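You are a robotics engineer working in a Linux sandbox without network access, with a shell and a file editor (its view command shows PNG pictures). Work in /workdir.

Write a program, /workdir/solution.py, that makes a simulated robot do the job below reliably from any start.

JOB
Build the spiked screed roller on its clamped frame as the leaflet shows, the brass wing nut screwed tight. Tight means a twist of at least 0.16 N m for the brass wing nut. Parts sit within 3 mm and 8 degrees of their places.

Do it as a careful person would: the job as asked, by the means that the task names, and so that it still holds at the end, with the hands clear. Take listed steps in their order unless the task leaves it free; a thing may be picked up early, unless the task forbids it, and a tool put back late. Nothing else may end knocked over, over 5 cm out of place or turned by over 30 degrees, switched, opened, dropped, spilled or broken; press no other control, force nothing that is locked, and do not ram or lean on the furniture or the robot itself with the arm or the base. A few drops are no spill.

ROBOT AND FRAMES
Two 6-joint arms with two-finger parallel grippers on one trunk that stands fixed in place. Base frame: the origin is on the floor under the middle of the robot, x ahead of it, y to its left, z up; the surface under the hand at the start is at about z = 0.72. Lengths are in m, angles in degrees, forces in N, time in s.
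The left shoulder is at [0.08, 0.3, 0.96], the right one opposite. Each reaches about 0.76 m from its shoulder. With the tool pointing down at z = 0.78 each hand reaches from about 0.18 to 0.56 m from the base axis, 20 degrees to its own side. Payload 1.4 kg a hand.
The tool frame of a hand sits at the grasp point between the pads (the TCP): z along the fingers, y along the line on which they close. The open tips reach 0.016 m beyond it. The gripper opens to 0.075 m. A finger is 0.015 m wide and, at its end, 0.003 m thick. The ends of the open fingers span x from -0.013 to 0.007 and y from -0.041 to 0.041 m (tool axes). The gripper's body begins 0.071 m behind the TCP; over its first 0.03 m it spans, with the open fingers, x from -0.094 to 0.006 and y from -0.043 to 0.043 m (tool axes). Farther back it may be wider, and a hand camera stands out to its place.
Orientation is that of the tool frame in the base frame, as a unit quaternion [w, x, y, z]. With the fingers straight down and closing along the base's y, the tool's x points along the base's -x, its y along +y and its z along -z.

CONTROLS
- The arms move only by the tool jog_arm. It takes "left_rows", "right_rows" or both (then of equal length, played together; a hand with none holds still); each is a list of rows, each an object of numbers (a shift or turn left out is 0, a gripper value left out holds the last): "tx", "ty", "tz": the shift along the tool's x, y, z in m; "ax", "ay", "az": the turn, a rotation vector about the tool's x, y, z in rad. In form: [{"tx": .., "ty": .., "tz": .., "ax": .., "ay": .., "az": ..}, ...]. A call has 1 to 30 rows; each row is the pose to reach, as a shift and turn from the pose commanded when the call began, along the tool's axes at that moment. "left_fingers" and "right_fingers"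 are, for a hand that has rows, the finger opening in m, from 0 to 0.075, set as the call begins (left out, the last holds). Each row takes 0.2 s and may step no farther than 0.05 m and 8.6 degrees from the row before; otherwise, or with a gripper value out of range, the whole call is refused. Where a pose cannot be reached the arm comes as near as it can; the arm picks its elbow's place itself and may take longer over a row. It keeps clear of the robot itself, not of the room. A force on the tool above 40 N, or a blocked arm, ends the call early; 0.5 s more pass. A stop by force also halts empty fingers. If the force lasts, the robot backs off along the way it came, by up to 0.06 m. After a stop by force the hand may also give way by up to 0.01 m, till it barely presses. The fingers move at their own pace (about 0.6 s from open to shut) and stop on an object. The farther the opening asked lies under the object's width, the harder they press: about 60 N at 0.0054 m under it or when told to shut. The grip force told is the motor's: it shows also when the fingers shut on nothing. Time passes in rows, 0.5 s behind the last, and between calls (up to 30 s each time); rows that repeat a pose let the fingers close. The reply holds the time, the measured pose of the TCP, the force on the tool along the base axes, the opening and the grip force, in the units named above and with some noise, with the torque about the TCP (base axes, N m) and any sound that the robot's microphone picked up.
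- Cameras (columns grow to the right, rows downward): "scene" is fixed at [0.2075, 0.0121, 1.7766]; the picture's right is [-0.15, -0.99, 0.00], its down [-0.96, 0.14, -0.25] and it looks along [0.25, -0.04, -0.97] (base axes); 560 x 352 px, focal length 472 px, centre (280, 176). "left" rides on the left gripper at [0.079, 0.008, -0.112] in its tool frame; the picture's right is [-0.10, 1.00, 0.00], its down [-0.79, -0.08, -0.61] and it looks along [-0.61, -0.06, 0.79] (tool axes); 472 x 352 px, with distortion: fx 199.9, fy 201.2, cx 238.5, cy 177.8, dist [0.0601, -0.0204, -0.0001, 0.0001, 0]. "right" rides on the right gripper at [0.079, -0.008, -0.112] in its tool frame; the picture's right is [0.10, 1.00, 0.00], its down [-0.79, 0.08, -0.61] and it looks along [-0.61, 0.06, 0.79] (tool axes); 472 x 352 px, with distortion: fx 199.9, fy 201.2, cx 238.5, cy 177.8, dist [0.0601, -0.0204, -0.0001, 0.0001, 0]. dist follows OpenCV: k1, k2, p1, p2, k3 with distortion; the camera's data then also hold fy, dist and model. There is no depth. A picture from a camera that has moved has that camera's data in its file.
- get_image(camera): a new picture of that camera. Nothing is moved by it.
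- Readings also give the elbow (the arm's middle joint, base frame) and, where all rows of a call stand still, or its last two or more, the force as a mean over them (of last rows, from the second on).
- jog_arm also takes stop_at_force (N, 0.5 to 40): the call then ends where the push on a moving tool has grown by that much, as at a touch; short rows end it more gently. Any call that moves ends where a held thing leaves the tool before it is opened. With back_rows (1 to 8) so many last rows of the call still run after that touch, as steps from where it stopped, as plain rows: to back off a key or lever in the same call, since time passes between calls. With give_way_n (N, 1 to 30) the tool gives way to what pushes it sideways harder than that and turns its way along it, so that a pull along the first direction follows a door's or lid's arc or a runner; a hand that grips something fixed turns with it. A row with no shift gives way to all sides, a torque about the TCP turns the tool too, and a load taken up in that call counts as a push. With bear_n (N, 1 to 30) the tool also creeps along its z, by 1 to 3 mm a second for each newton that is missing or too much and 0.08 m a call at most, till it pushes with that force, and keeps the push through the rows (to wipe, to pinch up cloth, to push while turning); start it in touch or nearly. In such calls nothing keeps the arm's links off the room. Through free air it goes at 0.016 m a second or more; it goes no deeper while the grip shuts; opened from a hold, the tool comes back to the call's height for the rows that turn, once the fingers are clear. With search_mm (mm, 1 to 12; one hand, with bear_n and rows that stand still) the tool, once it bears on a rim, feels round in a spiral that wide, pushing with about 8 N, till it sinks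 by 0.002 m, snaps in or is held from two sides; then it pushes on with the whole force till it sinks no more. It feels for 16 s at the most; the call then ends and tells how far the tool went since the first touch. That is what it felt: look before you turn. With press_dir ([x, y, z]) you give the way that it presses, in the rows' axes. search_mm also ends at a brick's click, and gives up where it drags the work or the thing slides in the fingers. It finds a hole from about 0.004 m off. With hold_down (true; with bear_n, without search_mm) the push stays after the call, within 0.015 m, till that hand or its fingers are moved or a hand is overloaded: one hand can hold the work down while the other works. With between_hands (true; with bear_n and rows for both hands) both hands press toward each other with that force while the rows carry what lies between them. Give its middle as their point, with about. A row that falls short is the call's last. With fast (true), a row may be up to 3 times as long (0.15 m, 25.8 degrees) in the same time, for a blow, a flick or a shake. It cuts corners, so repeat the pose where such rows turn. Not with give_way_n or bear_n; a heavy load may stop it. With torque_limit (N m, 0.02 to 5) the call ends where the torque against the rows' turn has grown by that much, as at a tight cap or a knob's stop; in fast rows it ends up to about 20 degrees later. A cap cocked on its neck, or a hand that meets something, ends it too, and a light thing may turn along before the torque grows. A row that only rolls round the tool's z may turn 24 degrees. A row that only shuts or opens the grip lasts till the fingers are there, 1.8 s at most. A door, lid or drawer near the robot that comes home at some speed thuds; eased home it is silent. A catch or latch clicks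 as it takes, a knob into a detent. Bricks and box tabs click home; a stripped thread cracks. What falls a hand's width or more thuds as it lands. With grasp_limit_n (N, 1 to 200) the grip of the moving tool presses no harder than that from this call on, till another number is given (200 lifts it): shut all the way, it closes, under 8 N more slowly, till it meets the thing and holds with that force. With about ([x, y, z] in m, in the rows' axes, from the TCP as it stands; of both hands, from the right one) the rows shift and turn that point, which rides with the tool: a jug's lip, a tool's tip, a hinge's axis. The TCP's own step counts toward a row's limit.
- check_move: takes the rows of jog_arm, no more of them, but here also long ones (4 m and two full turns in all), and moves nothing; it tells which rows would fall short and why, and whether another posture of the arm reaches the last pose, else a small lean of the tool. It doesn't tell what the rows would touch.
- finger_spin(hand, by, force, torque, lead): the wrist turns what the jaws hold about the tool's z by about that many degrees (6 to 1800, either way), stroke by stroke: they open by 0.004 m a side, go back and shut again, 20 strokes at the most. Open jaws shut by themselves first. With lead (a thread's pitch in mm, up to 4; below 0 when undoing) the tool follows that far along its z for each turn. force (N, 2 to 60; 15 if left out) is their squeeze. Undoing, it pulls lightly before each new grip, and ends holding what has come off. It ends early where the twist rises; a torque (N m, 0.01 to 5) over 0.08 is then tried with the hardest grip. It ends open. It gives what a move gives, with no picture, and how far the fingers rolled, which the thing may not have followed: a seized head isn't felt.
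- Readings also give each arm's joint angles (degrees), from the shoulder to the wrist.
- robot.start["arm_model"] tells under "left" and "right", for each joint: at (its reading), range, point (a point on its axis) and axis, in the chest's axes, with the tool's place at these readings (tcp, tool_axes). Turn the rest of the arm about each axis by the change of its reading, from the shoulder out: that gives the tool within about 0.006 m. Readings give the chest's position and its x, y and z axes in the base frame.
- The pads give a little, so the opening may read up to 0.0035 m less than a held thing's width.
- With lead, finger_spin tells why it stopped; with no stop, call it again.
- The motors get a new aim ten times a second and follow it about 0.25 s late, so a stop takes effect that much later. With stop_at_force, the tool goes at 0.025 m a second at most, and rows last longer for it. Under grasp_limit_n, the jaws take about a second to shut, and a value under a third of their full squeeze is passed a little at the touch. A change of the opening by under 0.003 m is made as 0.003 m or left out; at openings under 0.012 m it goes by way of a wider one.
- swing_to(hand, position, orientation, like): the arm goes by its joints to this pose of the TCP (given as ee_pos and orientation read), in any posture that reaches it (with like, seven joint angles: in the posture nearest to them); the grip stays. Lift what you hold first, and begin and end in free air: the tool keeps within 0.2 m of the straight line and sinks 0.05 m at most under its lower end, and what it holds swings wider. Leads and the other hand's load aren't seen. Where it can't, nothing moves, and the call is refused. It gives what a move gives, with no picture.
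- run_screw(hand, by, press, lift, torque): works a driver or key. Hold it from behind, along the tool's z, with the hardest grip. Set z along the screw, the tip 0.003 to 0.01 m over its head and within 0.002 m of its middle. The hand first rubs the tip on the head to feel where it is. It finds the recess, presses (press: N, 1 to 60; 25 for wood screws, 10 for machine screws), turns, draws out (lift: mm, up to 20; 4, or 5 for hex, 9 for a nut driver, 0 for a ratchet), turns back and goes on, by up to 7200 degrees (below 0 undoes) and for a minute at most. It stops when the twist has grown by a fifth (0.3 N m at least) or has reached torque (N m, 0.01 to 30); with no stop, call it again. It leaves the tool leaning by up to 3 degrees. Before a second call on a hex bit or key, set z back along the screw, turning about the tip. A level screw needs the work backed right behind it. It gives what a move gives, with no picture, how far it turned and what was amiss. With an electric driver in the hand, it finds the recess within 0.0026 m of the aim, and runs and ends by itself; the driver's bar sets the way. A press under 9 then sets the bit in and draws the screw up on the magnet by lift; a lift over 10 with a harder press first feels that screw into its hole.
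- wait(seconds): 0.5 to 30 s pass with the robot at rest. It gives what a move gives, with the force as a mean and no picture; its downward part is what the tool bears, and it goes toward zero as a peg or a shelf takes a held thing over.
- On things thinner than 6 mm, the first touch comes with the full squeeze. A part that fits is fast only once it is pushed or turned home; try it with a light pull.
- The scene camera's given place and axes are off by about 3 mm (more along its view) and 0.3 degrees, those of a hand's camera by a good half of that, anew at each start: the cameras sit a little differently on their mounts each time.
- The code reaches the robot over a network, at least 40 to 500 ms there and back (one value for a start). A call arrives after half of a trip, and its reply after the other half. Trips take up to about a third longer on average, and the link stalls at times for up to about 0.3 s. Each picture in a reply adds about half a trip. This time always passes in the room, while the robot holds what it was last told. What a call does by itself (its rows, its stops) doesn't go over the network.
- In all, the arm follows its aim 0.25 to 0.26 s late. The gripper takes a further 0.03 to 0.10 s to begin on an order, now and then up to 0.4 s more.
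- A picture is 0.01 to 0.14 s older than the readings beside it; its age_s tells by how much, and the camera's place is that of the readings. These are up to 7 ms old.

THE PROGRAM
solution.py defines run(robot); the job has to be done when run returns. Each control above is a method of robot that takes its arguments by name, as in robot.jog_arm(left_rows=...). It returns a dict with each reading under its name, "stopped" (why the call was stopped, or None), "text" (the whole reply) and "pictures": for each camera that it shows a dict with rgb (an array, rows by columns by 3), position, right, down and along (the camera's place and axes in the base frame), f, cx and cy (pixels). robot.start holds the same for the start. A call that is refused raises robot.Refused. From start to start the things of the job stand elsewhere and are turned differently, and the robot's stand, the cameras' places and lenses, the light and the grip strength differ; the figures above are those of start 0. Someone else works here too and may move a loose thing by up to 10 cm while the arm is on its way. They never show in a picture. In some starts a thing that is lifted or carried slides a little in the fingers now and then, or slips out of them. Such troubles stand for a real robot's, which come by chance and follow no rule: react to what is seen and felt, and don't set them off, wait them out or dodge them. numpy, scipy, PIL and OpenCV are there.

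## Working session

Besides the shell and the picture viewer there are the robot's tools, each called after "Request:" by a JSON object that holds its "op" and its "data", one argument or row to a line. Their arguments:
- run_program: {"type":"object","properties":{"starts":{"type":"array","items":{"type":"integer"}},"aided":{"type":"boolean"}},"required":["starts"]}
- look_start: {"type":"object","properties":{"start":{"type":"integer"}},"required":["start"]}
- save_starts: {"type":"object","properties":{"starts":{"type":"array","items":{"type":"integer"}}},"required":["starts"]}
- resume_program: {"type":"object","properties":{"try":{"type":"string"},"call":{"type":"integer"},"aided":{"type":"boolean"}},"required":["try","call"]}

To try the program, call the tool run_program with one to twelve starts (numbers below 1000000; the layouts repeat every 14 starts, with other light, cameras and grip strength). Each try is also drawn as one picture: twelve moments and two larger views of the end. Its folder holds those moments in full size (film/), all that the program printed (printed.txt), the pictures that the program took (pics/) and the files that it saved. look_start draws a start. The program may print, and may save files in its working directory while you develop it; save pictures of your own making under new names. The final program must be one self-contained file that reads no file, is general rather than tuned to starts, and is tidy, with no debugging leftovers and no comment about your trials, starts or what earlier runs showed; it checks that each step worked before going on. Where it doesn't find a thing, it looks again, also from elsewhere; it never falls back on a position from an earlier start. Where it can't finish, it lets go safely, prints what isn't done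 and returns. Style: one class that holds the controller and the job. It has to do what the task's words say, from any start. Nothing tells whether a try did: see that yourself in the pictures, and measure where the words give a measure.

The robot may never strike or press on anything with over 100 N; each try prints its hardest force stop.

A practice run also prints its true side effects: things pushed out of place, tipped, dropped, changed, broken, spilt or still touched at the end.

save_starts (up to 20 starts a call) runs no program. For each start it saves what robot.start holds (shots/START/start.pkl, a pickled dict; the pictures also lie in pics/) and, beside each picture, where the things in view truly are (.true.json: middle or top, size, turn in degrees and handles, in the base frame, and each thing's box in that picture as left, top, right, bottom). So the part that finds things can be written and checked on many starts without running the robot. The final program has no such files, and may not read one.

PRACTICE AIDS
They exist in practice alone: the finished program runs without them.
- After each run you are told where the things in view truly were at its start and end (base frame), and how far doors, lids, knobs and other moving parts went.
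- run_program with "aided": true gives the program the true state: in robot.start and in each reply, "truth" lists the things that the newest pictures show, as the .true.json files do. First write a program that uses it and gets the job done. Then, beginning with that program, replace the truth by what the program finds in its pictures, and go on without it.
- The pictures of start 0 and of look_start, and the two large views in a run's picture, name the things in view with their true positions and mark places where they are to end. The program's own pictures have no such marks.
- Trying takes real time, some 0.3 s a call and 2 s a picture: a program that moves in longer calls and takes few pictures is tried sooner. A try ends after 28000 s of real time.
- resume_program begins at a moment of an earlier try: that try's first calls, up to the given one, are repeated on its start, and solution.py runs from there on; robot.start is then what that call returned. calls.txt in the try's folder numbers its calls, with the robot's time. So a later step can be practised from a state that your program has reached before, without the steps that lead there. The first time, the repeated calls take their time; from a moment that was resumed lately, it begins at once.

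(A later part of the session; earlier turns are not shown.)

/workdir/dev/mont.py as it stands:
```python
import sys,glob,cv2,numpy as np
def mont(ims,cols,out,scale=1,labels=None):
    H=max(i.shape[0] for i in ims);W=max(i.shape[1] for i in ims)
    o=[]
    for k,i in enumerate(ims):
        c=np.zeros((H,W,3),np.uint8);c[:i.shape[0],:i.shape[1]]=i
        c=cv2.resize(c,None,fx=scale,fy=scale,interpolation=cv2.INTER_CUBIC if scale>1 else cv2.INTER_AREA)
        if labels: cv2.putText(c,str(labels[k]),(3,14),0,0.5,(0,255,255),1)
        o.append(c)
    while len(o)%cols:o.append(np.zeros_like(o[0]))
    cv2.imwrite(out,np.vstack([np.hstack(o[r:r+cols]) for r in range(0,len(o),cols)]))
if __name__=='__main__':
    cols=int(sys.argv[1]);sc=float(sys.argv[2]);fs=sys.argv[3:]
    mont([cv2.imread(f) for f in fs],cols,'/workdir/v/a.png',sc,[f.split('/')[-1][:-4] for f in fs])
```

```bash
cd /workdir && ls src dev && wc -l src/*.py && cat src/a_base.py
```

```text
dev:
__pycache__
cal.pkl
cal0.py
cal1.py
cal2.py
cal3.py
cam.py
data.py
design.py
dl.py
hook.py
kin.py
mont.py
phys.py
ringfit.py
sil.py
t_cal.py

src:
a_base.py
b_shapes.py
b_spots.py
c_control.py
  217 src/a_base.py
  185 src/b_shapes.py
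  153 src/b_spots.py
  139 src/c_control.py
  694 total
"""Builds the spiked screed roller on its clamped frame and tightens the wing nut.

The arms are first calibrated against the parts on the table. Each part is then found by fitting
its outline to camera pictures, taken with a tilted hand, measured in the fingers and felt onto
the axle. Lengths are in m; angles are in rad unless they are written with DEG.
"""
import itertools
from types import SimpleNamespace as Record

import cv2
import numpy as np
from scipy import ndimage
from scipy.optimize import least_squares
from scipy.spatial.transform import Rotation

DEG = np.pi / 180
X, Y, Z = np.eye(3)
TABLE = 0.72
HANDS = ("left", "right")
SIDE = {"left": 1, "right": -1}


# ---------------------------------------------------------------- geometry

def spin(axis, angle):
    """Rotation matrices about the x, y or z axis (0, 1, 2)."""
    angle = np.asarray(angle, float)
    i, j = (axis + 1) % 3, (axis + 2) % 3
    R = np.zeros(angle.shape + (3, 3))
    R[..., axis, axis] = 1
    R[..., i, i] = R[..., j, j] = np.cos(angle)
    R[..., j, i] = np.sin(angle)
    R[..., i, j] = -R[..., j, i]
    return R


def turned(vector):
    return Rotation.from_rotvec(vector).as_matrix()


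def turn_vector(R):
    return Rotation.from_matrix(R).as_rotvec()


def apply(R, v):
    return (R @ np.asarray(v, float)[..., None])[..., 0]


def back(R):
    return np.swapaxes(R, -1, -2)


def length(v):
    return np.linalg.norm(v, axis=-1)


def apart(a, b):
    """Distance as seen from above."""
    return length(np.asarray(a)[..., :2] - np.asarray(b)[..., :2])


def bearing(v):
    return np.arctan2(v[..., 1], v[..., 0])


def heading(yaw):
    return spin(2, yaw)[..., 0]


def wrap(angle, period=2 * np.pi):
    return (angle + period / 2) % period - period / 2


def at_height(p, z):
    return np.array([p[0], p[1], z])


def tool(yaw, tilt):
    """Tool axes with level jaws, the fingers pointing `tilt` from straight down toward `yaw`."""
    return spin(2, yaw) @ spin(1, np.pi - np.asarray(tilt))


def tool_yaw(R):
    return bearing(R[..., 1]) - np.pi / 2


def tool_tilt(R):
    return np.arctan2(-R[..., 2, 0], -R[..., 2, 2])


def between(start, end, step, turn_step=7 * DEG):
    """Poses on the straight way from one pose to another, without the first."""
    (p, R), (p1, R1) = start, end
    w = turn_vector(R.T @ R1)
    n = int(max(length(p1 - p) / step, length(w) / turn_step)) + 1
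    share = np.arange(1, n + 1)[:, None] / n
    return p + share * (p1 - p), R @ turned(share * w)


# ---------------------------------------------------------------- the arms

SHOULDER = {hand: np.array([0.06, 0.3 * SIDE[hand], 0.96]) for hand in HANDS}
JOINT_AXES = (2, 1, 1, 1, 0, 2)
LINKS = np.array([[0.02, 0, 0], [0, 0, 0.264], [-0.06, 0, 0.245], [0, 0, 0.074], [0, 0, 0], [0.044, 0, 0.1663]])
LOWEST = np.array([-148, -88, 14, -88, -88, -118]) * DEG
HIGHEST = np.array([148, 118, 175, 88, 88, 118]) * DEG

# An arm's errors: joint offsets, sag per N m, play, the mount's turn and shift, the camera's turn and shift.
ERROR_UNIT = np.repeat([DEG, DEG, DEG, DEG, 0.001, DEG, 0.001], [6, 6, 6, 3, 3, 3, 3])
ERROR_MEAN = ERROR_UNIT * np.r_[0, 0.6, 0, 0, 0, 0, 0, 0.04, 0.04, 0.33, 0.6, 0, 0, 0.03, 0, 0.08, 0.12, 0,
                                0.2, -1.0, 0, np.zeros(9)]
ERROR_SPREAD = ERROR_UNIT * np.r_[1.5, 1.5, 1.5, 4, 2, 2.5, 0, 0.05, 0.06, 0.2, 0.5, 0, 0, 0.04, 0.04, 0.15, 0.1, 0,
                                  0.5, 0.5, 0, 20, 8, 8, 0.2, 0.2, 0.2, 2, 2, 2]


def forward(hand, q):
    """The tool's position and axes, and a point on and the direction of each joint's axis."""
    p, R = SHOULDER[hand] + np.zeros(q.shape[:-1] + (3,)), np.eye(3)
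    points, axes = [], []
    for j, axis in enumerate(JOINT_AXES):
        R = R @ spin(axis, q[..., j])
        points.append(p)
        axes.append(R[..., axis])
        p = p + R @ LINKS[j]
    return p, R, np.stack(points, -2), np.stack(axes, -2)


def inverse(hand, p, R):
    """The joint angles of a pose, and how far the tightest joint is from its limit (below 0: out of reach)."""
    wrist = p - R @ LINKS[5] - SHOULDER[hand]
    swing = bearing(wrist)
    M = spin(2, -swing) @ R
    pitch = np.arctan2(M[..., 0, 2], M[..., 2, 2]) % (2 * np.pi)
    out = length(wrist[..., :2]) - LINKS[0, 0] - LINKS[3, 2] * np.sin(pitch)
    up = wrist[..., 2] - LINKS[3, 2] * np.cos(pitch)
    upper, fore = length(LINKS[1:3])
    cosine = (out ** 2 + up ** 2 - upper ** 2 - fore ** 2) / (2 * upper * fore)
    bend = np.arccos(np.clip(cosine, -1, 1))
    shoulder = np.arctan2(out, up) - np.arctan2(fore * np.sin(bend), upper + fore * np.cos(bend))
    elbow = bend + np.arctan2(-LINKS[2, 0], LINKS[2, 2])
    q = np.stack([swing, shoulder, elbow, pitch - shoulder - elbow, -np.arcsin(np.clip(M[..., 1, 2], -1, 1)),
                  np.arctan2(M[..., 1, 0], M[..., 1, 1])], -1)
    margins = np.minimum(q - LOWEST, HIGHEST - q)
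    margins[..., 2] = np.minimum(margins[..., 2], 3 * (0.995 - cosine))
    return q, margins.min(-1)


def joint_load(hand, q):
    """Roughly the torque of the arm's weight on each joint."""
    _, R, points, axes = forward(hand, q)
    masses = ((points[..., 1:3, :].mean(-2), 12, 1), (points[..., 2:4, :].mean(-2), 10, 2),
              (points[..., 4, :], 5, 3), (points[..., 4, :] + 0.06 * R[..., 2], 8, 5))
    return sum((np.cross(centre[..., None, :] - points, -weight * Z) * axes).sum(-1) * (np.arange(6) <= last)
               for centre, weight, last in masses)


def corrected(hand, errors, q, p, R, load=None):
    """The true pose of something on the hand that is read as (p, R) at the joint angles q."""
    load = joint_load(hand, q) if load is None else load
    p0, R0 = forward(hand, q)[:2]
    p1, R1 = forward(hand, q + errors[:6] + errors[6:12] * load + errors[12:18] * np.tanh(load / 0.05))[:2]
    mount = turned(errors[18:21])
    A = mount @ R1 @ back(R0)
    return SHOULDER[hand] + errors[21:24] + apply(mount, p1 - SHOULDER[hand]) + apply(A, p - p0), A @ R


def corrected_camera(hand, errors, q, p, R, load=None):
    if hand in HANDS:
        p, R = corrected(hand, errors, q, p, R, load)
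    return p + R @ errors[27:30], R @ turned(errors[24:27])


# ---------------------------------------------------------------- cameras

def make_view(camera, picture, opening):
    """A picture with its lens, its camera's pose as read, and the joint angles behind that pose."""
    u, _, vt = np.linalg.svd(np.array([picture["right"], picture["down"], picture["along"]], float).T)
    p, R = np.array(picture["position"], float), u @ vt
    return Record(camera=camera, rgb=np.asarray(picture["rgb"]), read=(p, R), p=p, R=R, opening=opening,
                  focal=np.array([picture["f"], picture.get("fy") or picture["f"]]),
                  middle=np.array([picture["cx"], picture["cy"]]),
                  lens=np.array(picture.get("dist", np.zeros(5)), float))


def through_lens(view, local):
    depth = np.maximum(local[..., 2], 0.01)
    x, y = local[..., 0] / depth, local[..., 1] / depth
    k1, k2, p1, p2, k3 = view.lens
    r2 = np.minimum(x * x + y * y, 2.6)
    gain = 1 + r2 * (k1 + r2 * (k2 + r2 * k3))
    return np.stack([x * gain + 2 * p1 * x * y + p2 * (r2 + 2 * x * x),
                     y * gain + 2 * p2 * x * y + p1 * (r2 + 2 * y * y)], -1) * view.focal + view.middle


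def project(view, points):
    return through_lens(view, (points - view.p) @ view.R)


def on_level(view, pixels, z):
    """Where the lines of sight through the pixels meet the height z."""
    K = np.array([[view.focal[0], 0, view.middle[0]], [0, view.focal[1], view.middle[1]], [0, 0, 1]])
    flat = cv2.undistortPoints(np.reshape(pixels, (-1, 1, 2)).astype(float), K, view.lens)[:, 0]
    rays = np.c_[flat, np.ones(len(flat))] @ view.R.T
    return view.p + rays * (z - view.p[2]) / np.minimum(rays[:, 2:], -1e-3)


def sample(image, pixels):
    """The image's values at a two-dimensional array of pixel positions; zero outside it."""
    return cv2.remap(image, np.asarray(pixels, np.float32), None, cv2.INTER_LINEAR)


# Survey poses: swing about the shoulder, distance from it, height, tilt, aim to the side, roll.
SURVEY = ((-30, 0.25, 1.10, 35, -35, -35), (-30, 0.35, 1.02, 50, 0, -35), (-30, 0.45, 1.02, 50, -35, -35),
          (-30, 0.44, 1.02, 22, -35, -35), (-20, 0.33, 1.02, 12, 0, 0), (0, 0.44, 1.02, 22, 35, -35),
          (0, 0.35, 1.02, 35, 0, 35), (0, 0.44, 1.02, 22, -35, 35), (20, 0.33, 1.02, 12, 0, 0),
          (30, 0.45, 1.02, 35, 0, 35), (30, 0.45, 1.02, 50, 35, 35), (30, 0.35, 1.02, 35, 0, 0),
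          (30, 0.25, 1.02, 50, 35, 35), (30, 0.25, 1.10, 35, 0, 35))
```

```bash
cd /workdir && cat src/b_shapes.py src/b_spots.py
```

```text
# ---------------------------------------------------------------- shapes

def circle(radius, z, count=28, start=0.0, span=None):
    angles = start + (np.arange(count) * 2 * np.pi / count if span is None else np.linspace(0, span, count))
    return radius * heading(angles) + z * Z


def cylinder(radius, bottom, top, count=28, start=0.0):
    return np.vstack([circle(radius, z, count, start) for z in (bottom, top)])


def hexagon(across_flats, z):
    return circle(across_flats / np.sqrt(3), z, 6, 30 * DEG)


def box(xs, ys, zs):
    return np.array(list(itertools.product(xs, ys, zs)), float)


def lying(piece, z):
    """A piece made along z, laid along x at the height z."""
    return piece[:, [2, 0, 1]] + z * Z


def ring_pieces():
    wedge = np.vstack([circle(0.018, z, 6, -30 * DEG, 60 * DEG) for z in (0, 0.016)]
                      + [hexagon(across, z)[[0, 5]] for across, z in
                         ((0.0232, 0), (0.0208, 0.002), (0.0208, 0.014), (0.0232, 0.016))])
    spike = np.vstack([circle(0.002, 0.017, 6), circle(0.0006, 0.029, 6)])
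    return ([wedge @ spin(2, a).T for a in np.arange(6) * 60 * DEG]
            + [lying(spike, z) @ spin(2, a).T for z in (0.004, 0.012) for a in np.arange(18) * 20 * DEG])


def washer(radius, height):
    return [[cylinder(radius, 0, height)], [circle(radius, height)], [circle(0.0045, height, 16)]]


def nut_pieces():
    edge = ((0.007, 0.001), (0.0142, 0.0062), (0.0192, 0.0138), (0.0196, 0.0178), (0.0158, 0.0212), (0.0106, 0.018),
            (0.007, 0.009))
    wing = np.array([(x, y, z) for x, z in edge for y in (-0.0015, 0.0015)])
    return [cylinder(0.008, 0, 0.010), wing, wing * [-1, 1, 1]]


def finger(opening, side):
    corners = ((-0.012, 0.003, 0.016), (0.005, 0.003, 0.016), (-0.055, 0.016, -0.02), (-0.095, 0.028, -0.045),
               (-0.1, 0.028, -0.062), (0.005, 0.028, -0.062))
    return np.array([(x, side * (opening / 2 + y), z) for x, thick, z in corners for y in (0, thick)])


# A shape is a list of groups of convex pieces; the outline of each group shows in a picture.
# A part's origin is the middle of its foot. The frame's is on the table under the axle, with x toward the handle.
AXLE_TIP, AXLE_SHOULDER, CORE_LENGTH, BLOCK_HEIGHT = 0.215, 0.042, 0.128, 0.014
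SHAPES = {
    "ring": [ring_pieces()],
    "disc": washer(0.02, 0.012),
    "collar": washer(0.009, 0.010),
    "core": [[np.vstack([hexagon(0.02, 0), hexagon(0.02, CORE_LENGTH)])], [hexagon(0.02, CORE_LENGTH)],
             [circle(0.0045, CORE_LENGTH, 16)]],
    "nut": [nut_pieces()],
    "frame": [[box((-0.02, 0.08), (-0.04, 0.04), (0.006,))], [cylinder(0.004, AXLE_SHOULDER, AXLE_TIP, 16)],
              [cylinder(0.004, 0.04, 0.1, 16) + 0.068 * X], [lying(cylinder(0.013, 0.1, 0.21, 16), 0.114)]],
}


# ---------------------------------------------------------------- fitting shapes to pictures

def blueness(rgb):
    level = np.log(rgb.astype(np.float32) + 10)
    return level[..., 2] - level[..., 0]


def edge_field(rgb, blur, blue, zoom=1):
    """At each pixel a vector for the edge there, of length 0 to 1.

    Edges of blue point away from the blue. Other edges have no sign, so their angle is doubled.
    """
    image = blueness(rgb) if blue else np.log(rgb.astype(np.float32) + 25)
    image = cv2.GaussianBlur(cv2.resize(image, None, fx=zoom, fy=zoom, interpolation=cv2.INTER_CUBIC), (0, 0), blur * zoom)
    scale = zoom * np.hypot(blur, 0.8) / 8
    gx, gy = cv2.Sobel(image, -1, 1, 0, scale=scale), cv2.Sobel(image, -1, 0, 1, scale=scale)
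    if blue:
        return -np.dstack([gx, gy]) / (np.hypot(gx, gy) + 0.15)[..., None]
    size = np.sqrt((gx * gx + gy * gy).mean(-1))
    return np.dstack([(gx * gx - gy * gy).mean(-1), 2 * (gx * gy).mean(-1)]) / (size * (size + 0.07) + 1e-6)[..., None]


def paint(mask, pixels):
    cv2.fillConvexPoly(mask, cv2.convexHull(np.round(pixels * 16).astype(np.int32)), 1, cv2.LINE_8, 4)


def clear_pixels(view):
    """1 where the picture is not covered by its own gripper."""
    covered = np.zeros(view.rgb.shape[:2], np.uint8)
    if view.camera in HANDS:
        p, R = forward(view.camera, view.q)[:2]
        for piece in (finger(view.opening, 1), finger(view.opening, -1), box((-0.1, 0.006), (-0.05, 0.05), (-0.06, -0.09))):
            paint(covered, through_lens(view, (piece @ R.T + p - view.read[0]) @ view.read[1]))
    covered[[0, -1]] = covered[:, [0, -1]] = 1
    return 1 - cv2.dilate(covered, np.ones((7, 7), np.uint8)).astype(np.float32)


def outline(view, shape, p, R, most=260):
    """Points of the shape that lie on its outlines in this view, and the outward direction at each."""
    points, normals = [], []
    for group in shape:
        images = [project(view, piece @ R.T + p).clip(-300, 900) for piece in group]
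        hulls = [cv2.convexHull(image.astype(np.float32), returnPoints=False)[:, 0] for image in images]
        a, b = (np.vstack([piece[np.roll(hull, k)] for piece, hull in zip(group, hulls)]) for k in (0, -1))
        ends = np.cumsum(length(project(view, a @ R.T + p) - project(view, b @ R.T + p)).clip(1e-6, 600))
        share = np.interp(np.arange(0.5, ends[-1]), np.r_[0, ends], np.arange(len(ends) + 1))
        edge = share.astype(int)
        on = a[edge] + (share - edge)[:, None] * (b - a)[edge]
        pixels = project(view, on @ R.T + p)
        along = project(view, (on + 0.01 * (b - a)[edge]) @ R.T + p) - pixels
        outward = along[:, ::-1] * [1, -1] / (length(along)[:, None] + 1e-12)
        keep = np.ones(len(on), bool)
        if len(group) > 1 and len(on):
            corner = np.vstack(images).min(0) - 2
            union = np.zeros(((np.vstack(images).max(0) - corner + 2) * 4).astype(int)[::-1], np.uint8)
            for image in images:
                paint(union, (image - corner) * 4)
            keep = sample(union, (pixels + 0.5 * outward - corner)[None] * 4)[0] == 0
        points.append(on[keep])
        normals.append(outward[keep])
    points, normals = np.vstack(points), np.vstack(normals)
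    chosen = np.linspace(0, len(points) - 1, min(most, len(points))).astype(int)
    return points[chosen], normals[chosen]


def matcher(view, shape, p, R, blur, reach):
    """For poses near (p, R), a function that tells how well the shape's outline lies on the picture's edges.

    Also gives the share of the outline that is in sight.
    """
    points, normals = outline(view, shape, p, R)
    pixels = project(view, points @ R.T + p)
    seen = sample(view.clear, pixels[None])[0] > 0.5 if len(points) else np.zeros(1, bool)
    if seen.sum() < 8:
        return None, 0.0
    points, normals, pixels = points[seen], normals[seen], pixels[seen]
    margin = 3 * blur + 3 + reach * view.focal[0] / length(p - view.p)
    low, high = (pixels.min(0) - margin).clip(0).astype(int), (pixels.max(0) + margin).astype(int)
    blue = shape is SHAPES["ring"]
    field = edge_field(view.rgb[low[1]:high[1], low[0]:high[0]], blur, blue, 2)
    angles = bearing(normals) * (1 if blue else 2)
    wanted = heading(angles)[:, :2].ravel() / len(points)

    def match(ps, Rs):
        local = points @ back(view.R.T @ Rs) + ((ps - view.p) @ view.R)[:, None]
        return sample(field, (through_lens(view, local) - low) * 2 + 0.5).reshape(len(ps), -1) @ wanted

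    return match, seen.mean()


def freedom(shifts, turns=()):
    """The ways in which a fit may change a pose; each vector is as long as the change that is to be expected."""
    return np.array([np.r_[v, 0, 0, 0] for v in shifts] + [np.r_[0, 0, 0, v] for v in turns])


def fit(views, shape, p, R, ways, blurs=(1.3, 0.5), stiffness=0.003):
    """The pose near (p, R) at which the shape best fits the views, with a score from 0 to 1."""
    chance = np.random.default_rng(0)
    mean, scatter = np.zeros(len(ways)), np.eye(len(ways))
    best = Record(p=p, R=R, score=0.0, seen=0.0)
    reach = 2.5 * length(ways[:, :3]).max() + 0.06 * length(ways[:, 3:]).max()
    for blur in blurs:
        matchers = [m for m in (matcher(view, shape, best.p, best.R, blur, reach) for view in views) if m[0]]
        if not matchers:
            break
        weights = np.array([seen for _, seen in matchers])
        for _ in range(5):
            trials = mean + chance.standard_normal((40 * len(ways), len(ways))) @ np.linalg.cholesky(scatter).T
            trials[0] = mean
            changes = trials @ ways
            ps, Rs = p + changes[:, :3], turned(changes[:, 3:]) @ R
            scores = weights @ [match(ps, Rs) for match, _ in matchers] / weights.sum()
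            leaders = trials[np.argsort(stiffness * (trials ** 2).sum(1) - scores)[:5 * len(ways)]]
            mean, scatter = leaders.mean(0), 0.1 * scatter + 1.2 * np.atleast_2d(np.cov(leaders.T))
        change = mean @ ways
        best = Record(p=p + change[:3], R=turned(change[3:]) @ R, score=scores.max(), seen=weights.max())
        scatter = 4 * scatter + 0.01 * np.eye(len(ways))
    return best


# ---------------------------------------------------------------- finding things on the table

CELL = 0.002
GRID = np.dstack(np.meshgrid(np.arange(0.04, 0.86, CELL), np.arange(-0.7, 0.7, CELL), [0.0], indexing="ij")).astype(np.float32)


def from_above(view, z):
    """The picture laid onto the level z as a map, and how finely it shows each cell (0: not at all)."""
    local = ((GRID + z * Z - view.p) @ view.R).astype(np.float32)
    pixels = through_lens(view, local)
    distance = length(local)
    fineness = view.focal[0] / distance * np.sqrt(max(view.p[2] - z, 0) / distance) / 500
    return sample(view.rgb, pixels), sample(view.clear, pixels) * (local[..., 2] > 0.4 * distance) * np.minimum(fineness, 1.5)


def above_usual(image, rgb):
    """How far a colour measure exceeds its usual value, which is that of the bare table."""
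    return (image - np.median(image[rgb[..., 1] > 0][::17])).clip(0) * (rgb[..., 1] > 0)


def band(inner, outer):
    """A filter that takes the mean over a circular band, and the direction of each of its cells."""
    offsets = np.dstack(np.meshgrid(*[np.arange(-int(outer / CELL) - 1, int(outer / CELL) + 2) * CELL] * 2, indexing="ij"))
    kernel = np.clip(np.minimum(length(offsets) - inner, outer - length(offsets)) / CELL + 0.5, 0, 1)
    return (kernel / kernel.sum()).astype(np.float32), bearing(offsets).astype(np.float32)


def standing_out(image, size):
    """What rises above its surroundings and is smaller than `size`."""
    return cv2.morphologyEx(image, cv2.MORPH_TOPHAT, np.ones((int(size / CELL) | 1,) * 2, np.uint8))


def roundness(rgb, radius):
    """How well the edges around each cell follow a circle."""
    kernel, angles = band(radius - CELL / 2, radius + CELL / 2)
    field = edge_field(rgb, 0.6, False)
    return cv2.filter2D(field[..., 1], -1, kernel * np.sin(2 * angles)) - cv2.filter2D(field[..., 0], -1, kernel * np.cos(2 * angles))


def ring_cue(rgb):
    return cv2.filter2D(standing_out(cv2.blur(above_usual(blueness(rgb), rgb), (3, 3)), 0.08).clip(0, 0.8), -1, band(0.008, 0.024)[0])


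def nut_cue(rgb):
    level = np.log(rgb.astype(np.float32) + 10)
    brass = np.minimum(level[..., 0], level[..., 1] + 0.2) - level[..., 2]
    return cv2.filter2D(standing_out(above_usual(brass, rgb), 0.024).clip(0, 0.8), -1, band(-1, 0.017)[0])


def handle_cue(rgb):
    level = np.log(rgb.astype(np.float32) + 10)
    return (level[..., 0] - level[..., 1] - 0.15).clip(0, 0.5)


# For each kind: the height above the table at which it shows best, and how it shows.
CUES = {
    "ring": (0.010, ring_cue),
    "disc": (0.012, lambda rgb: roundness(rgb, 0.02) + 0.5 * roundness(rgb, 0.0045)),
    "collar": (0.010, lambda rgb: roundness(rgb, 0.009) + 0.5 * roundness(rgb, 0.0045)),
    "core": (BLOCK_HEIGHT + CORE_LENGTH, lambda rgb: roundness(rgb, 0.0105) + roundness(rgb, 0.0045)),
    "nut": (0.008, nut_cue),
    "frame": (0.114, handle_cue),
}


def evidence(views, kind):
    """A map of how strongly the views agree that a thing of this kind is at each cell."""
    height, cue = CUES[kind]
    total, weights = np.zeros(GRID.shape[:2], np.float32), 0.3
    for view in views:
        rgb, weight = from_above(view, TABLE + height)
        if weight.any():
            weight = cv2.erode(weight, np.ones((9, 9), np.uint8)) ** 2
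            total, weights = total + weight * cue(rgb), weights + weight
    return total / weights


def peaks(field, most, least):
    """The table positions of a map's highest summits."""
    summits = (field >= cv2.dilate(field, np.ones((15, 15), np.uint8))) & (field > least)
    return GRID[summits][np.argsort(-field[summits])[:most]] + TABLE * Z


def nearest_views(views, p, most):
    """The views that show the place p most finely."""
    def fineness(view):
        around = project(view, p + circle(0.015, 0.008, 6))
        in_front = (p - view.p) @ view.R[:, 2] > 0.4 * length(p - view.p)
        return in_front * sample(view.clear, around[None]).mean() ** 2 * view.focal[0] / length(p - view.p)
    ranked = sorted(((fineness(view), i) for i, view in enumerate(views)), reverse=True)
    return [views[i] for value, i in ranked[:most] if value > 150]


def fit_turning(views, shape, p, turns, spread, tries=3):
    """Fits a shape whose turn about the vertical is unknown, starting from the most promising of these axes."""
    starts = []
    for R in turns:
        matchers = [m for m, _ in (matcher(view, shape, p, R, 0.9, 2 * spread) for view in views) if m]
        ps = p + spread * box(np.linspace(-1.5, 1.5, 7), np.linspace(-1.5, 1.5, 7), (0,))
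        scores = sum((match(ps, np.broadcast_to(R, (len(ps), 3, 3))) for match in matchers), np.zeros(len(ps)))
        starts.append((scores.max(), ps[scores.argmax()], R))
    starts.sort(key=lambda start: -start[0])
    ways = freedom([0.5 * spread * X, 0.5 * spread * Y], [5 * DEG * Z])
    return max((fit(views, shape, p, R, ways, (0.9, 0.5)) for _, p, R in starts[:tries]), key=lambda found: found.score)


RING_TURNS = spin(2, np.arange(0, 60, 6) * DEG)


# ---------------------------------------------------------------- calibration

def adjust(errors, marks, sightings, softness):
    """Bundle adjustment: the errors and landmarks that best explain the sightings (view, landmark, pixel)."""
    spreads = {camera: ERROR_SPREAD if camera in HANDS else np.r_[np.zeros(24), [0.3 * DEG] * 3, 0.003, 0.003, 0.005]
               for camera in errors}
    means = {camera: ERROR_MEAN * (camera in HANDS) for camera in errors}
    sets = {}
    for camera in errors:
        own = [s for s in sightings if s[0].camera == camera]
        if own:
            views, indices, pixels = zip(*own)
            q = np.array([view.q for view in views])
            sets[camera] = Record(lens=views[0], q=q, indices=list(indices), pixels=np.array(pixels),
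                                  p=np.array([view.read[0] for view in views]), R=np.array([view.read[1] for view in views]),
                                  load=joint_load(camera, q) if camera in HANDS else None)

    def unpack(x):
        found = {camera: means[camera] + spreads[camera] * e for camera, e in zip(errors, x[:90].reshape(3, 30))}
        return found, marks + np.c_[x[90:].reshape(-1, 2) * 0.02, np.zeros(len(marks))]

    def residuals(x):
        found, points = unpack(x)
        out = [x]
        for camera, s in sets.items():
            p, R = corrected_camera(camera, found[camera], s.q, s.p, s.R, s.load)
            miss = (through_lens(s.lens, apply(back(R), points[s.indices] - p)) - s.pixels) / softness
            size = (miss ** 2).sum(-1, keepdims=True) / 4 + 1e-9
            out.append((miss * np.sqrt(np.log1p(size) / size)).ravel())
        return np.concatenate(out)

    start = [(errors[camera] - means[camera]) / np.maximum(spreads[camera], 1e-9) for camera in errors]
    return unpack(least_squares(residuals, np.r_[np.ravel(start), np.zeros(2 * len(marks))], ftol=1e-4, max_nfev=15).x)


def sighting(view, shape, p, R, spread):
    """Where a known thing's origin shows in one view, or None if it does not show well."""
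    ray = (p - view.p) / length(p - view.p)
    across = np.cross(ray, view.R[:, 1])
    across *= spread / length(across)
    found = fit([view], shape, p, R, freedom([across, np.cross(ray, across)]))
    return project(view, found.p) if found.seen > 0.85 and found.score > 0.1 else None
```

```bash
cd /workdir && cat src/c_control.py dev/hook.py /tmp/tail.py dev/data.py dev/t_cal.py
```

```text
class RollerBuilder:
    """Drives both arms in calibrated coordinates and does the job with them."""

    def __init__(self, robot):
        self.robot = robot
        self.reading = robot.start
        self.errors = {"left": ERROR_MEAN.copy(), "right": ERROR_MEAN.copy(), "scene": np.zeros(30)}
        self.command = {hand: self.read_pose(hand) for hand in HANDS}
        self.views = []

    # ------------------------------------------------------------ moving

    def read_pose(self, hand):
        R = Rotation.from_quat(np.roll(self.reading[hand + "_orientation"], -1)).as_matrix()
        return np.array(self.reading[hand + "_ee_pos"], float), R

    def as_true(self, hand, p, R):
        return corrected(hand, self.errors[hand], inverse(hand, p, R)[0], p, R)

    def as_read(self, hand, p, R):
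        p_read, R_read = p, R
        for _ in range(4):
            p_true, R_true = self.as_true(hand, p_read, R_read)
            p_read, R_read = p_read + p - p_true, R @ back(R_true) @ R_read
        return p_read, R_read

    def pose(self, hand):
        """Where the tool is."""
        return self.as_true(hand, *self.read_pose(hand))

    def aim(self, hand):
        """Where the tool was told to be."""
        return self.as_true(hand, *self.command[hand])

    def opening(self, hand):
        return self.reading[hand + "_gripper_width"]

    def follow(self, hand, p, R, fingers=None, **options):
        """Takes the tool through these poses, one to a row. False if it was stopped on the way."""
        p, R = self.as_read(hand, p, R)
        if fingers is not None:
            options[hand + "_fingers"] = float(fingers)
        for first in range(0, len(p), 30):
            p0, R0 = self.command[hand]
            ps, Rs = p[first:first + 30], R[first:first + 30]
            rows = [dict(zip(("tx", "ty", "tz", "ax", "ay", "az"), row))
                    for row in np.c_[(ps - p0) @ R0, turn_vector(R0.T @ Rs)].tolist()]
            self.reading = self.robot.jog_arm(**{hand + "_rows": rows}, **options)
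            if self.reading["stopped"]:
                self.command[hand] = self.read_pose(hand)
                return False
            self.command[hand] = ps[-1], Rs[-1]
        return True

    def move(self, hand, p, R=None, step=0.03, **options):
        start = self.aim(hand)
        return self.follow(hand, *between(start, (p, start[1] if R is None else R), step), **options)

    def shift(self, hand, by, step=0.03, **options):
        return self.move(hand, self.aim(hand)[0] + by, step=step, **options)

    def swing(self, hand, p, R):
        """Goes by the joints, high above the table. False if the pose cannot be had."""
        p, R = self.as_read(hand, p, R)
        q, margin = inverse(hand, p, R)
        if margin < 3 * DEG:
            return False
        q, sign = q / DEG, -SIDE[hand]
        try:
            self.reading = self.robot.swing_to(
                hand=hand, position=p.tolist(), orientation=np.roll(Rotation.from_matrix(R).as_quat(), 1).tolist(),
                like=np.array([sign * q[0], q[1], 0, q[2], q[3], sign * q[4] + 90, sign * q[5]]).tolist())
        except self.robot.Refused:
            return False
        self.command[hand] = self.read_pose(hand) if self.reading["stopped"] else (p, R)
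        return not self.reading["stopped"]

    def park(self, hand):
        self.swing(hand, np.array([0.19, 0.53 * SIDE[hand], 1.05]), tool(60 * DEG * SIDE[hand], 20 * DEG))

    def rise(self, hand):
        """Lifts a hand from where it begins to above everything on the table."""
        p, R = self.aim(hand)
        self.move(hand, p + 0.05 * Z)
        self.move(hand, at_height(p - 0.04 * heading(tool_yaw(R)), 1.03), tool(tool_yaw(R), 25 * DEG))

    # ------------------------------------------------------------ looking

    def look(self, camera):
        picture = self.robot.get_image(camera=camera)["pictures"][camera]
        view = make_view(camera, picture, self.opening(camera) if camera in HANDS else None)
        view.q = inverse(camera, *self.read_pose(camera))[0] if camera in HANDS else np.zeros(6)
        view.clear = clear_pixels(view)
        self.place_camera(view)
        return view

    def place_camera(self, view):
        view.p, view.R = corrected_camera(view.camera, self.errors[view.camera], view.q, *view.read)

    def survey(self, hand, centre):
        """Pictures of the work from above, taken in postures that differ in every joint."""
        views = []
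        toward = bearing(centre - SHOULDER[hand])
        for swing, out, z, tilt, aside, roll in SURVEY:
            p = at_height(SHOULDER[hand] + out * heading(toward + swing * DEG), z)
            yaw = bearing(centre + 0.25 * heading(toward) - p) + aside * DEG
            if self.swing(hand, p, tool(yaw, tilt * DEG) @ spin(2, roll * DEG)):
                self.reading = self.robot.wait(seconds=0.5)
                views.append(self.look(hand))
        self.park(hand)
        return views

    def recalibrate(self, marks, sightings, softness):
        self.errors, marks = adjust(self.errors, marks, sightings, softness)
        for view in self.views:
            self.place_camera(view)
        return marks

    def calibrate(self, marks):
        """Finds the arms' errors from where the rings show in the survey; `marks` are the rings' rough places."""
        middle = 0.010 * Z
        blobs = [(view, project(view, peaks(evidence([view], "ring"), 12, 0.08) + middle)) for view in self.views]
        marks = marks + middle
        for gate in (30, 14, 6):
            sightings = []
            for view, pixels in blobs:
                gaps = length(project(view, marks)[:, None] - pixels)
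                sightings += [(view, i, pixels[gaps[i].argmin()]) for i in range(len(marks))
                              if len(pixels) and gaps[i].min() < gate and gaps[:, gaps[i].argmin()].argmin() == i]
            marks = self.recalibrate(marks, sightings, gate / 10)
        rings = [fit_turning(nearest_views(self.views, p, 3), SHAPES["ring"], p, RING_TURNS, 0.002)
                 for p in peaks(evidence(self.views, "ring"), 8, 0.15)]
        sightings = [(view, i, sighting(view, SHAPES["ring"], ring.p, ring.R, 0.002)) for i, ring in enumerate(rings)
                     for view in nearest_views(self.views, ring.p, 24)]
        self.sightings = [s for s in sightings if s[2] is not None]
        self.marks = self.recalibrate(np.array([ring.p for ring in rings]), self.sightings, 0.3)
        return rings


# ======== development only
import pickle, time, zlib
class Spy:
    def __init__(s, robot):
        s.r = robot; s.start = robot.start; s.Refused = robot.Refused; s.truth = robot.start.get('truth'); s.log = []; s.n = 0; s.last = robot.start; s.pics = 0
    def __getattr__(s, name):
        def call(**k):
            s.n += 1
            try: r = getattr(s.r, name)(**k)
            except s.Refused as e: print('  REFUSED', s.n, name, e); raise
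            if name == 'get_image':
                s.truth = r.get('truth'); s.pics += 1
            elif 'time_s' in r: s.last = r
            if r.get('stopped'): print('  STOP', s.n, name, r['stopped'])
            if r.get('heard'): print('  HEARD', s.n, r['heard'])
            return r
        return call
def pack(view):
    d = {k: v for k, v in vars(view).items() if k in ('camera','read','p','R','opening','focal','middle','lens','q')}
    d['png'] = cv2.imencode('.png', view.rgb)[1]
    return d
def run(robot):
    spy = Spy(robot); b = RollerBuilder(spy); log = []
    look = b.look
    def logged(camera):
        v = look(camera); log.append(dict(pack(v), truth=spy.truth, n=spy.n)); return v
    b.look = logged
    try:
        print('start', [b.read_pose(h)[0] for h in HANDS])
        for h in HANDS: b.rise(h); b.park(h)
        b.look('scene')
        T = [t for t in spy.truth + robot.start['truth'] if t['name'] in ('spike ring', 'end disc', 'six-sided core')]
        C = np.mean([t['centre'] for t in T], 0)
        for h in HANDS: print(h, len(b.survey(h, C)))
    finally:
        pickle.dump(log, open('log.pkl', 'wb'))
import sys,glob,pickle,os;sys.path[:0]=['/workdir/dev']
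os.environ.setdefault('OMP_NUM_THREADS','1')
exec(''.join(open(f).read() for f in sorted(glob.glob('/workdir/src/*.py'))))
from mont import mont
np.set_printoptions(precision=2,suppress=True,linewidth=170)
def load(run):
    if isinstance(run,int): run=f'{18 if run<7 else 19:03d}_start{run}'
    L=pickle.load(open(f'/workdir/runs/{run}/log.pkl','rb'));V=[]
    for l in L:
        v=Record(**l);v.rgb=cv2.imdecode(l['png'],1);v.clear=clear_pixels(v);V.append(v)
    return V
def things(V,name):
    return sorted({(tuple(t['centre']),t.get('yaw',0)) for v in V for t in v.truth or [] if t['name'].endswith(name)})
def bgr(v): return np.ascontiguousarray(v.rgb[...,::-1])
def draw(v,items,centre=None,size=60,zoom=5,flip=True):
    c=project(v,items[0][1] if centre is None else centre);x0,y0=int(c[0])-size//2,int(c[1])-size//2
    im=cv2.warpAffine(bgr(v),np.array([[zoom,0,-zoom*x0+(zoom-1)/2],[0,zoom,-zoom*y0+(zoom-1)/2]],float),(size*zoom,size*zoom),flags=cv2.INTER_CUBIC)
    for shape,p,R in items:
        pts,n=outline(v,shape,p,R);uv=project(v,pts@R.T+p)
        if not len(uv): continue
        for u,ok in zip(uv,sample(v.clear,uv[None])[0]): cv2.circle(im,tuple(np.round((u-[x0,y0])*zoom+(zoom-1)/2).astype(int).tolist()),0 if zoom<4 else 1,(0,255,0) if ok>.5 else (0,0,255),-1)
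    return np.ascontiguousarray(im[::-1,::-1]) if flip and v.camera!='scene' else im
def offline(V):
    b=RollerBuilder.__new__(RollerBuilder);b.errors={"left": ERROR_MEAN.copy(), "right": ERROR_MEAN.copy(), "scene": np.zeros(30)};b.views=list(V)
    for v in V: b.place_camera(v)
    return b
def calibrated(i):
    V=load(i);b=offline(V);b.errors,b.marks=pickle.load(open(f'/tmp/cal{i}.pkl','rb'))[:2]
    for v in V: b.place_camera(v)
    return b,V
exec(open('/workdir/dev/data.py').read())
import time
for i in map(int,sys.argv[1:]):
    V=load(i);b=offline(V);t=time.time();T=things(V,'spike ring');TP=np.array([c for c,y in T])
    m=peaks(evidence(V[:1],'ring'),8,0.15);n0=(apart(m[:,None],TP).min(1)<.012).sum()
    rings=b.calibrate(m)
    j=apart(b.marks[:,None],TP).argmin(1);d=(b.marks-TP[j])[:,:2]*1000
    res={c:np.array([length(project(v,b.marks[k])-u) for v,k,u in b.sightings if v.camera==c]) for c in b.errors}
    print(i,'%.0fs scene %d/%d'%(time.time()-t,n0,len(m)),len(rings),'shift',d.mean(0),'rms %.2f'%d.std(0).mean(),' '.join('%s n%d %.2f/%.2f'%(c[0],len(r),np.median(r),np.percentile(r,90)) for c,r in res.items() if len(r)),'yaw',np.array([wrap(bearing(r.R[:,0])-T[k][1]*DEG,60*DEG)/DEG for r,k in zip(rings,j)]).round(0),flush=True)
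    pickle.dump((b.errors,b.marks,[(V.index(v),k,u) for v,k,u in [] ],[([id(x) for x in V].index(id(v)),k,u) for v,k,u in b.sightings],TP[j]),open(f'/tmp/cal{i}.pkl','wb'))
```

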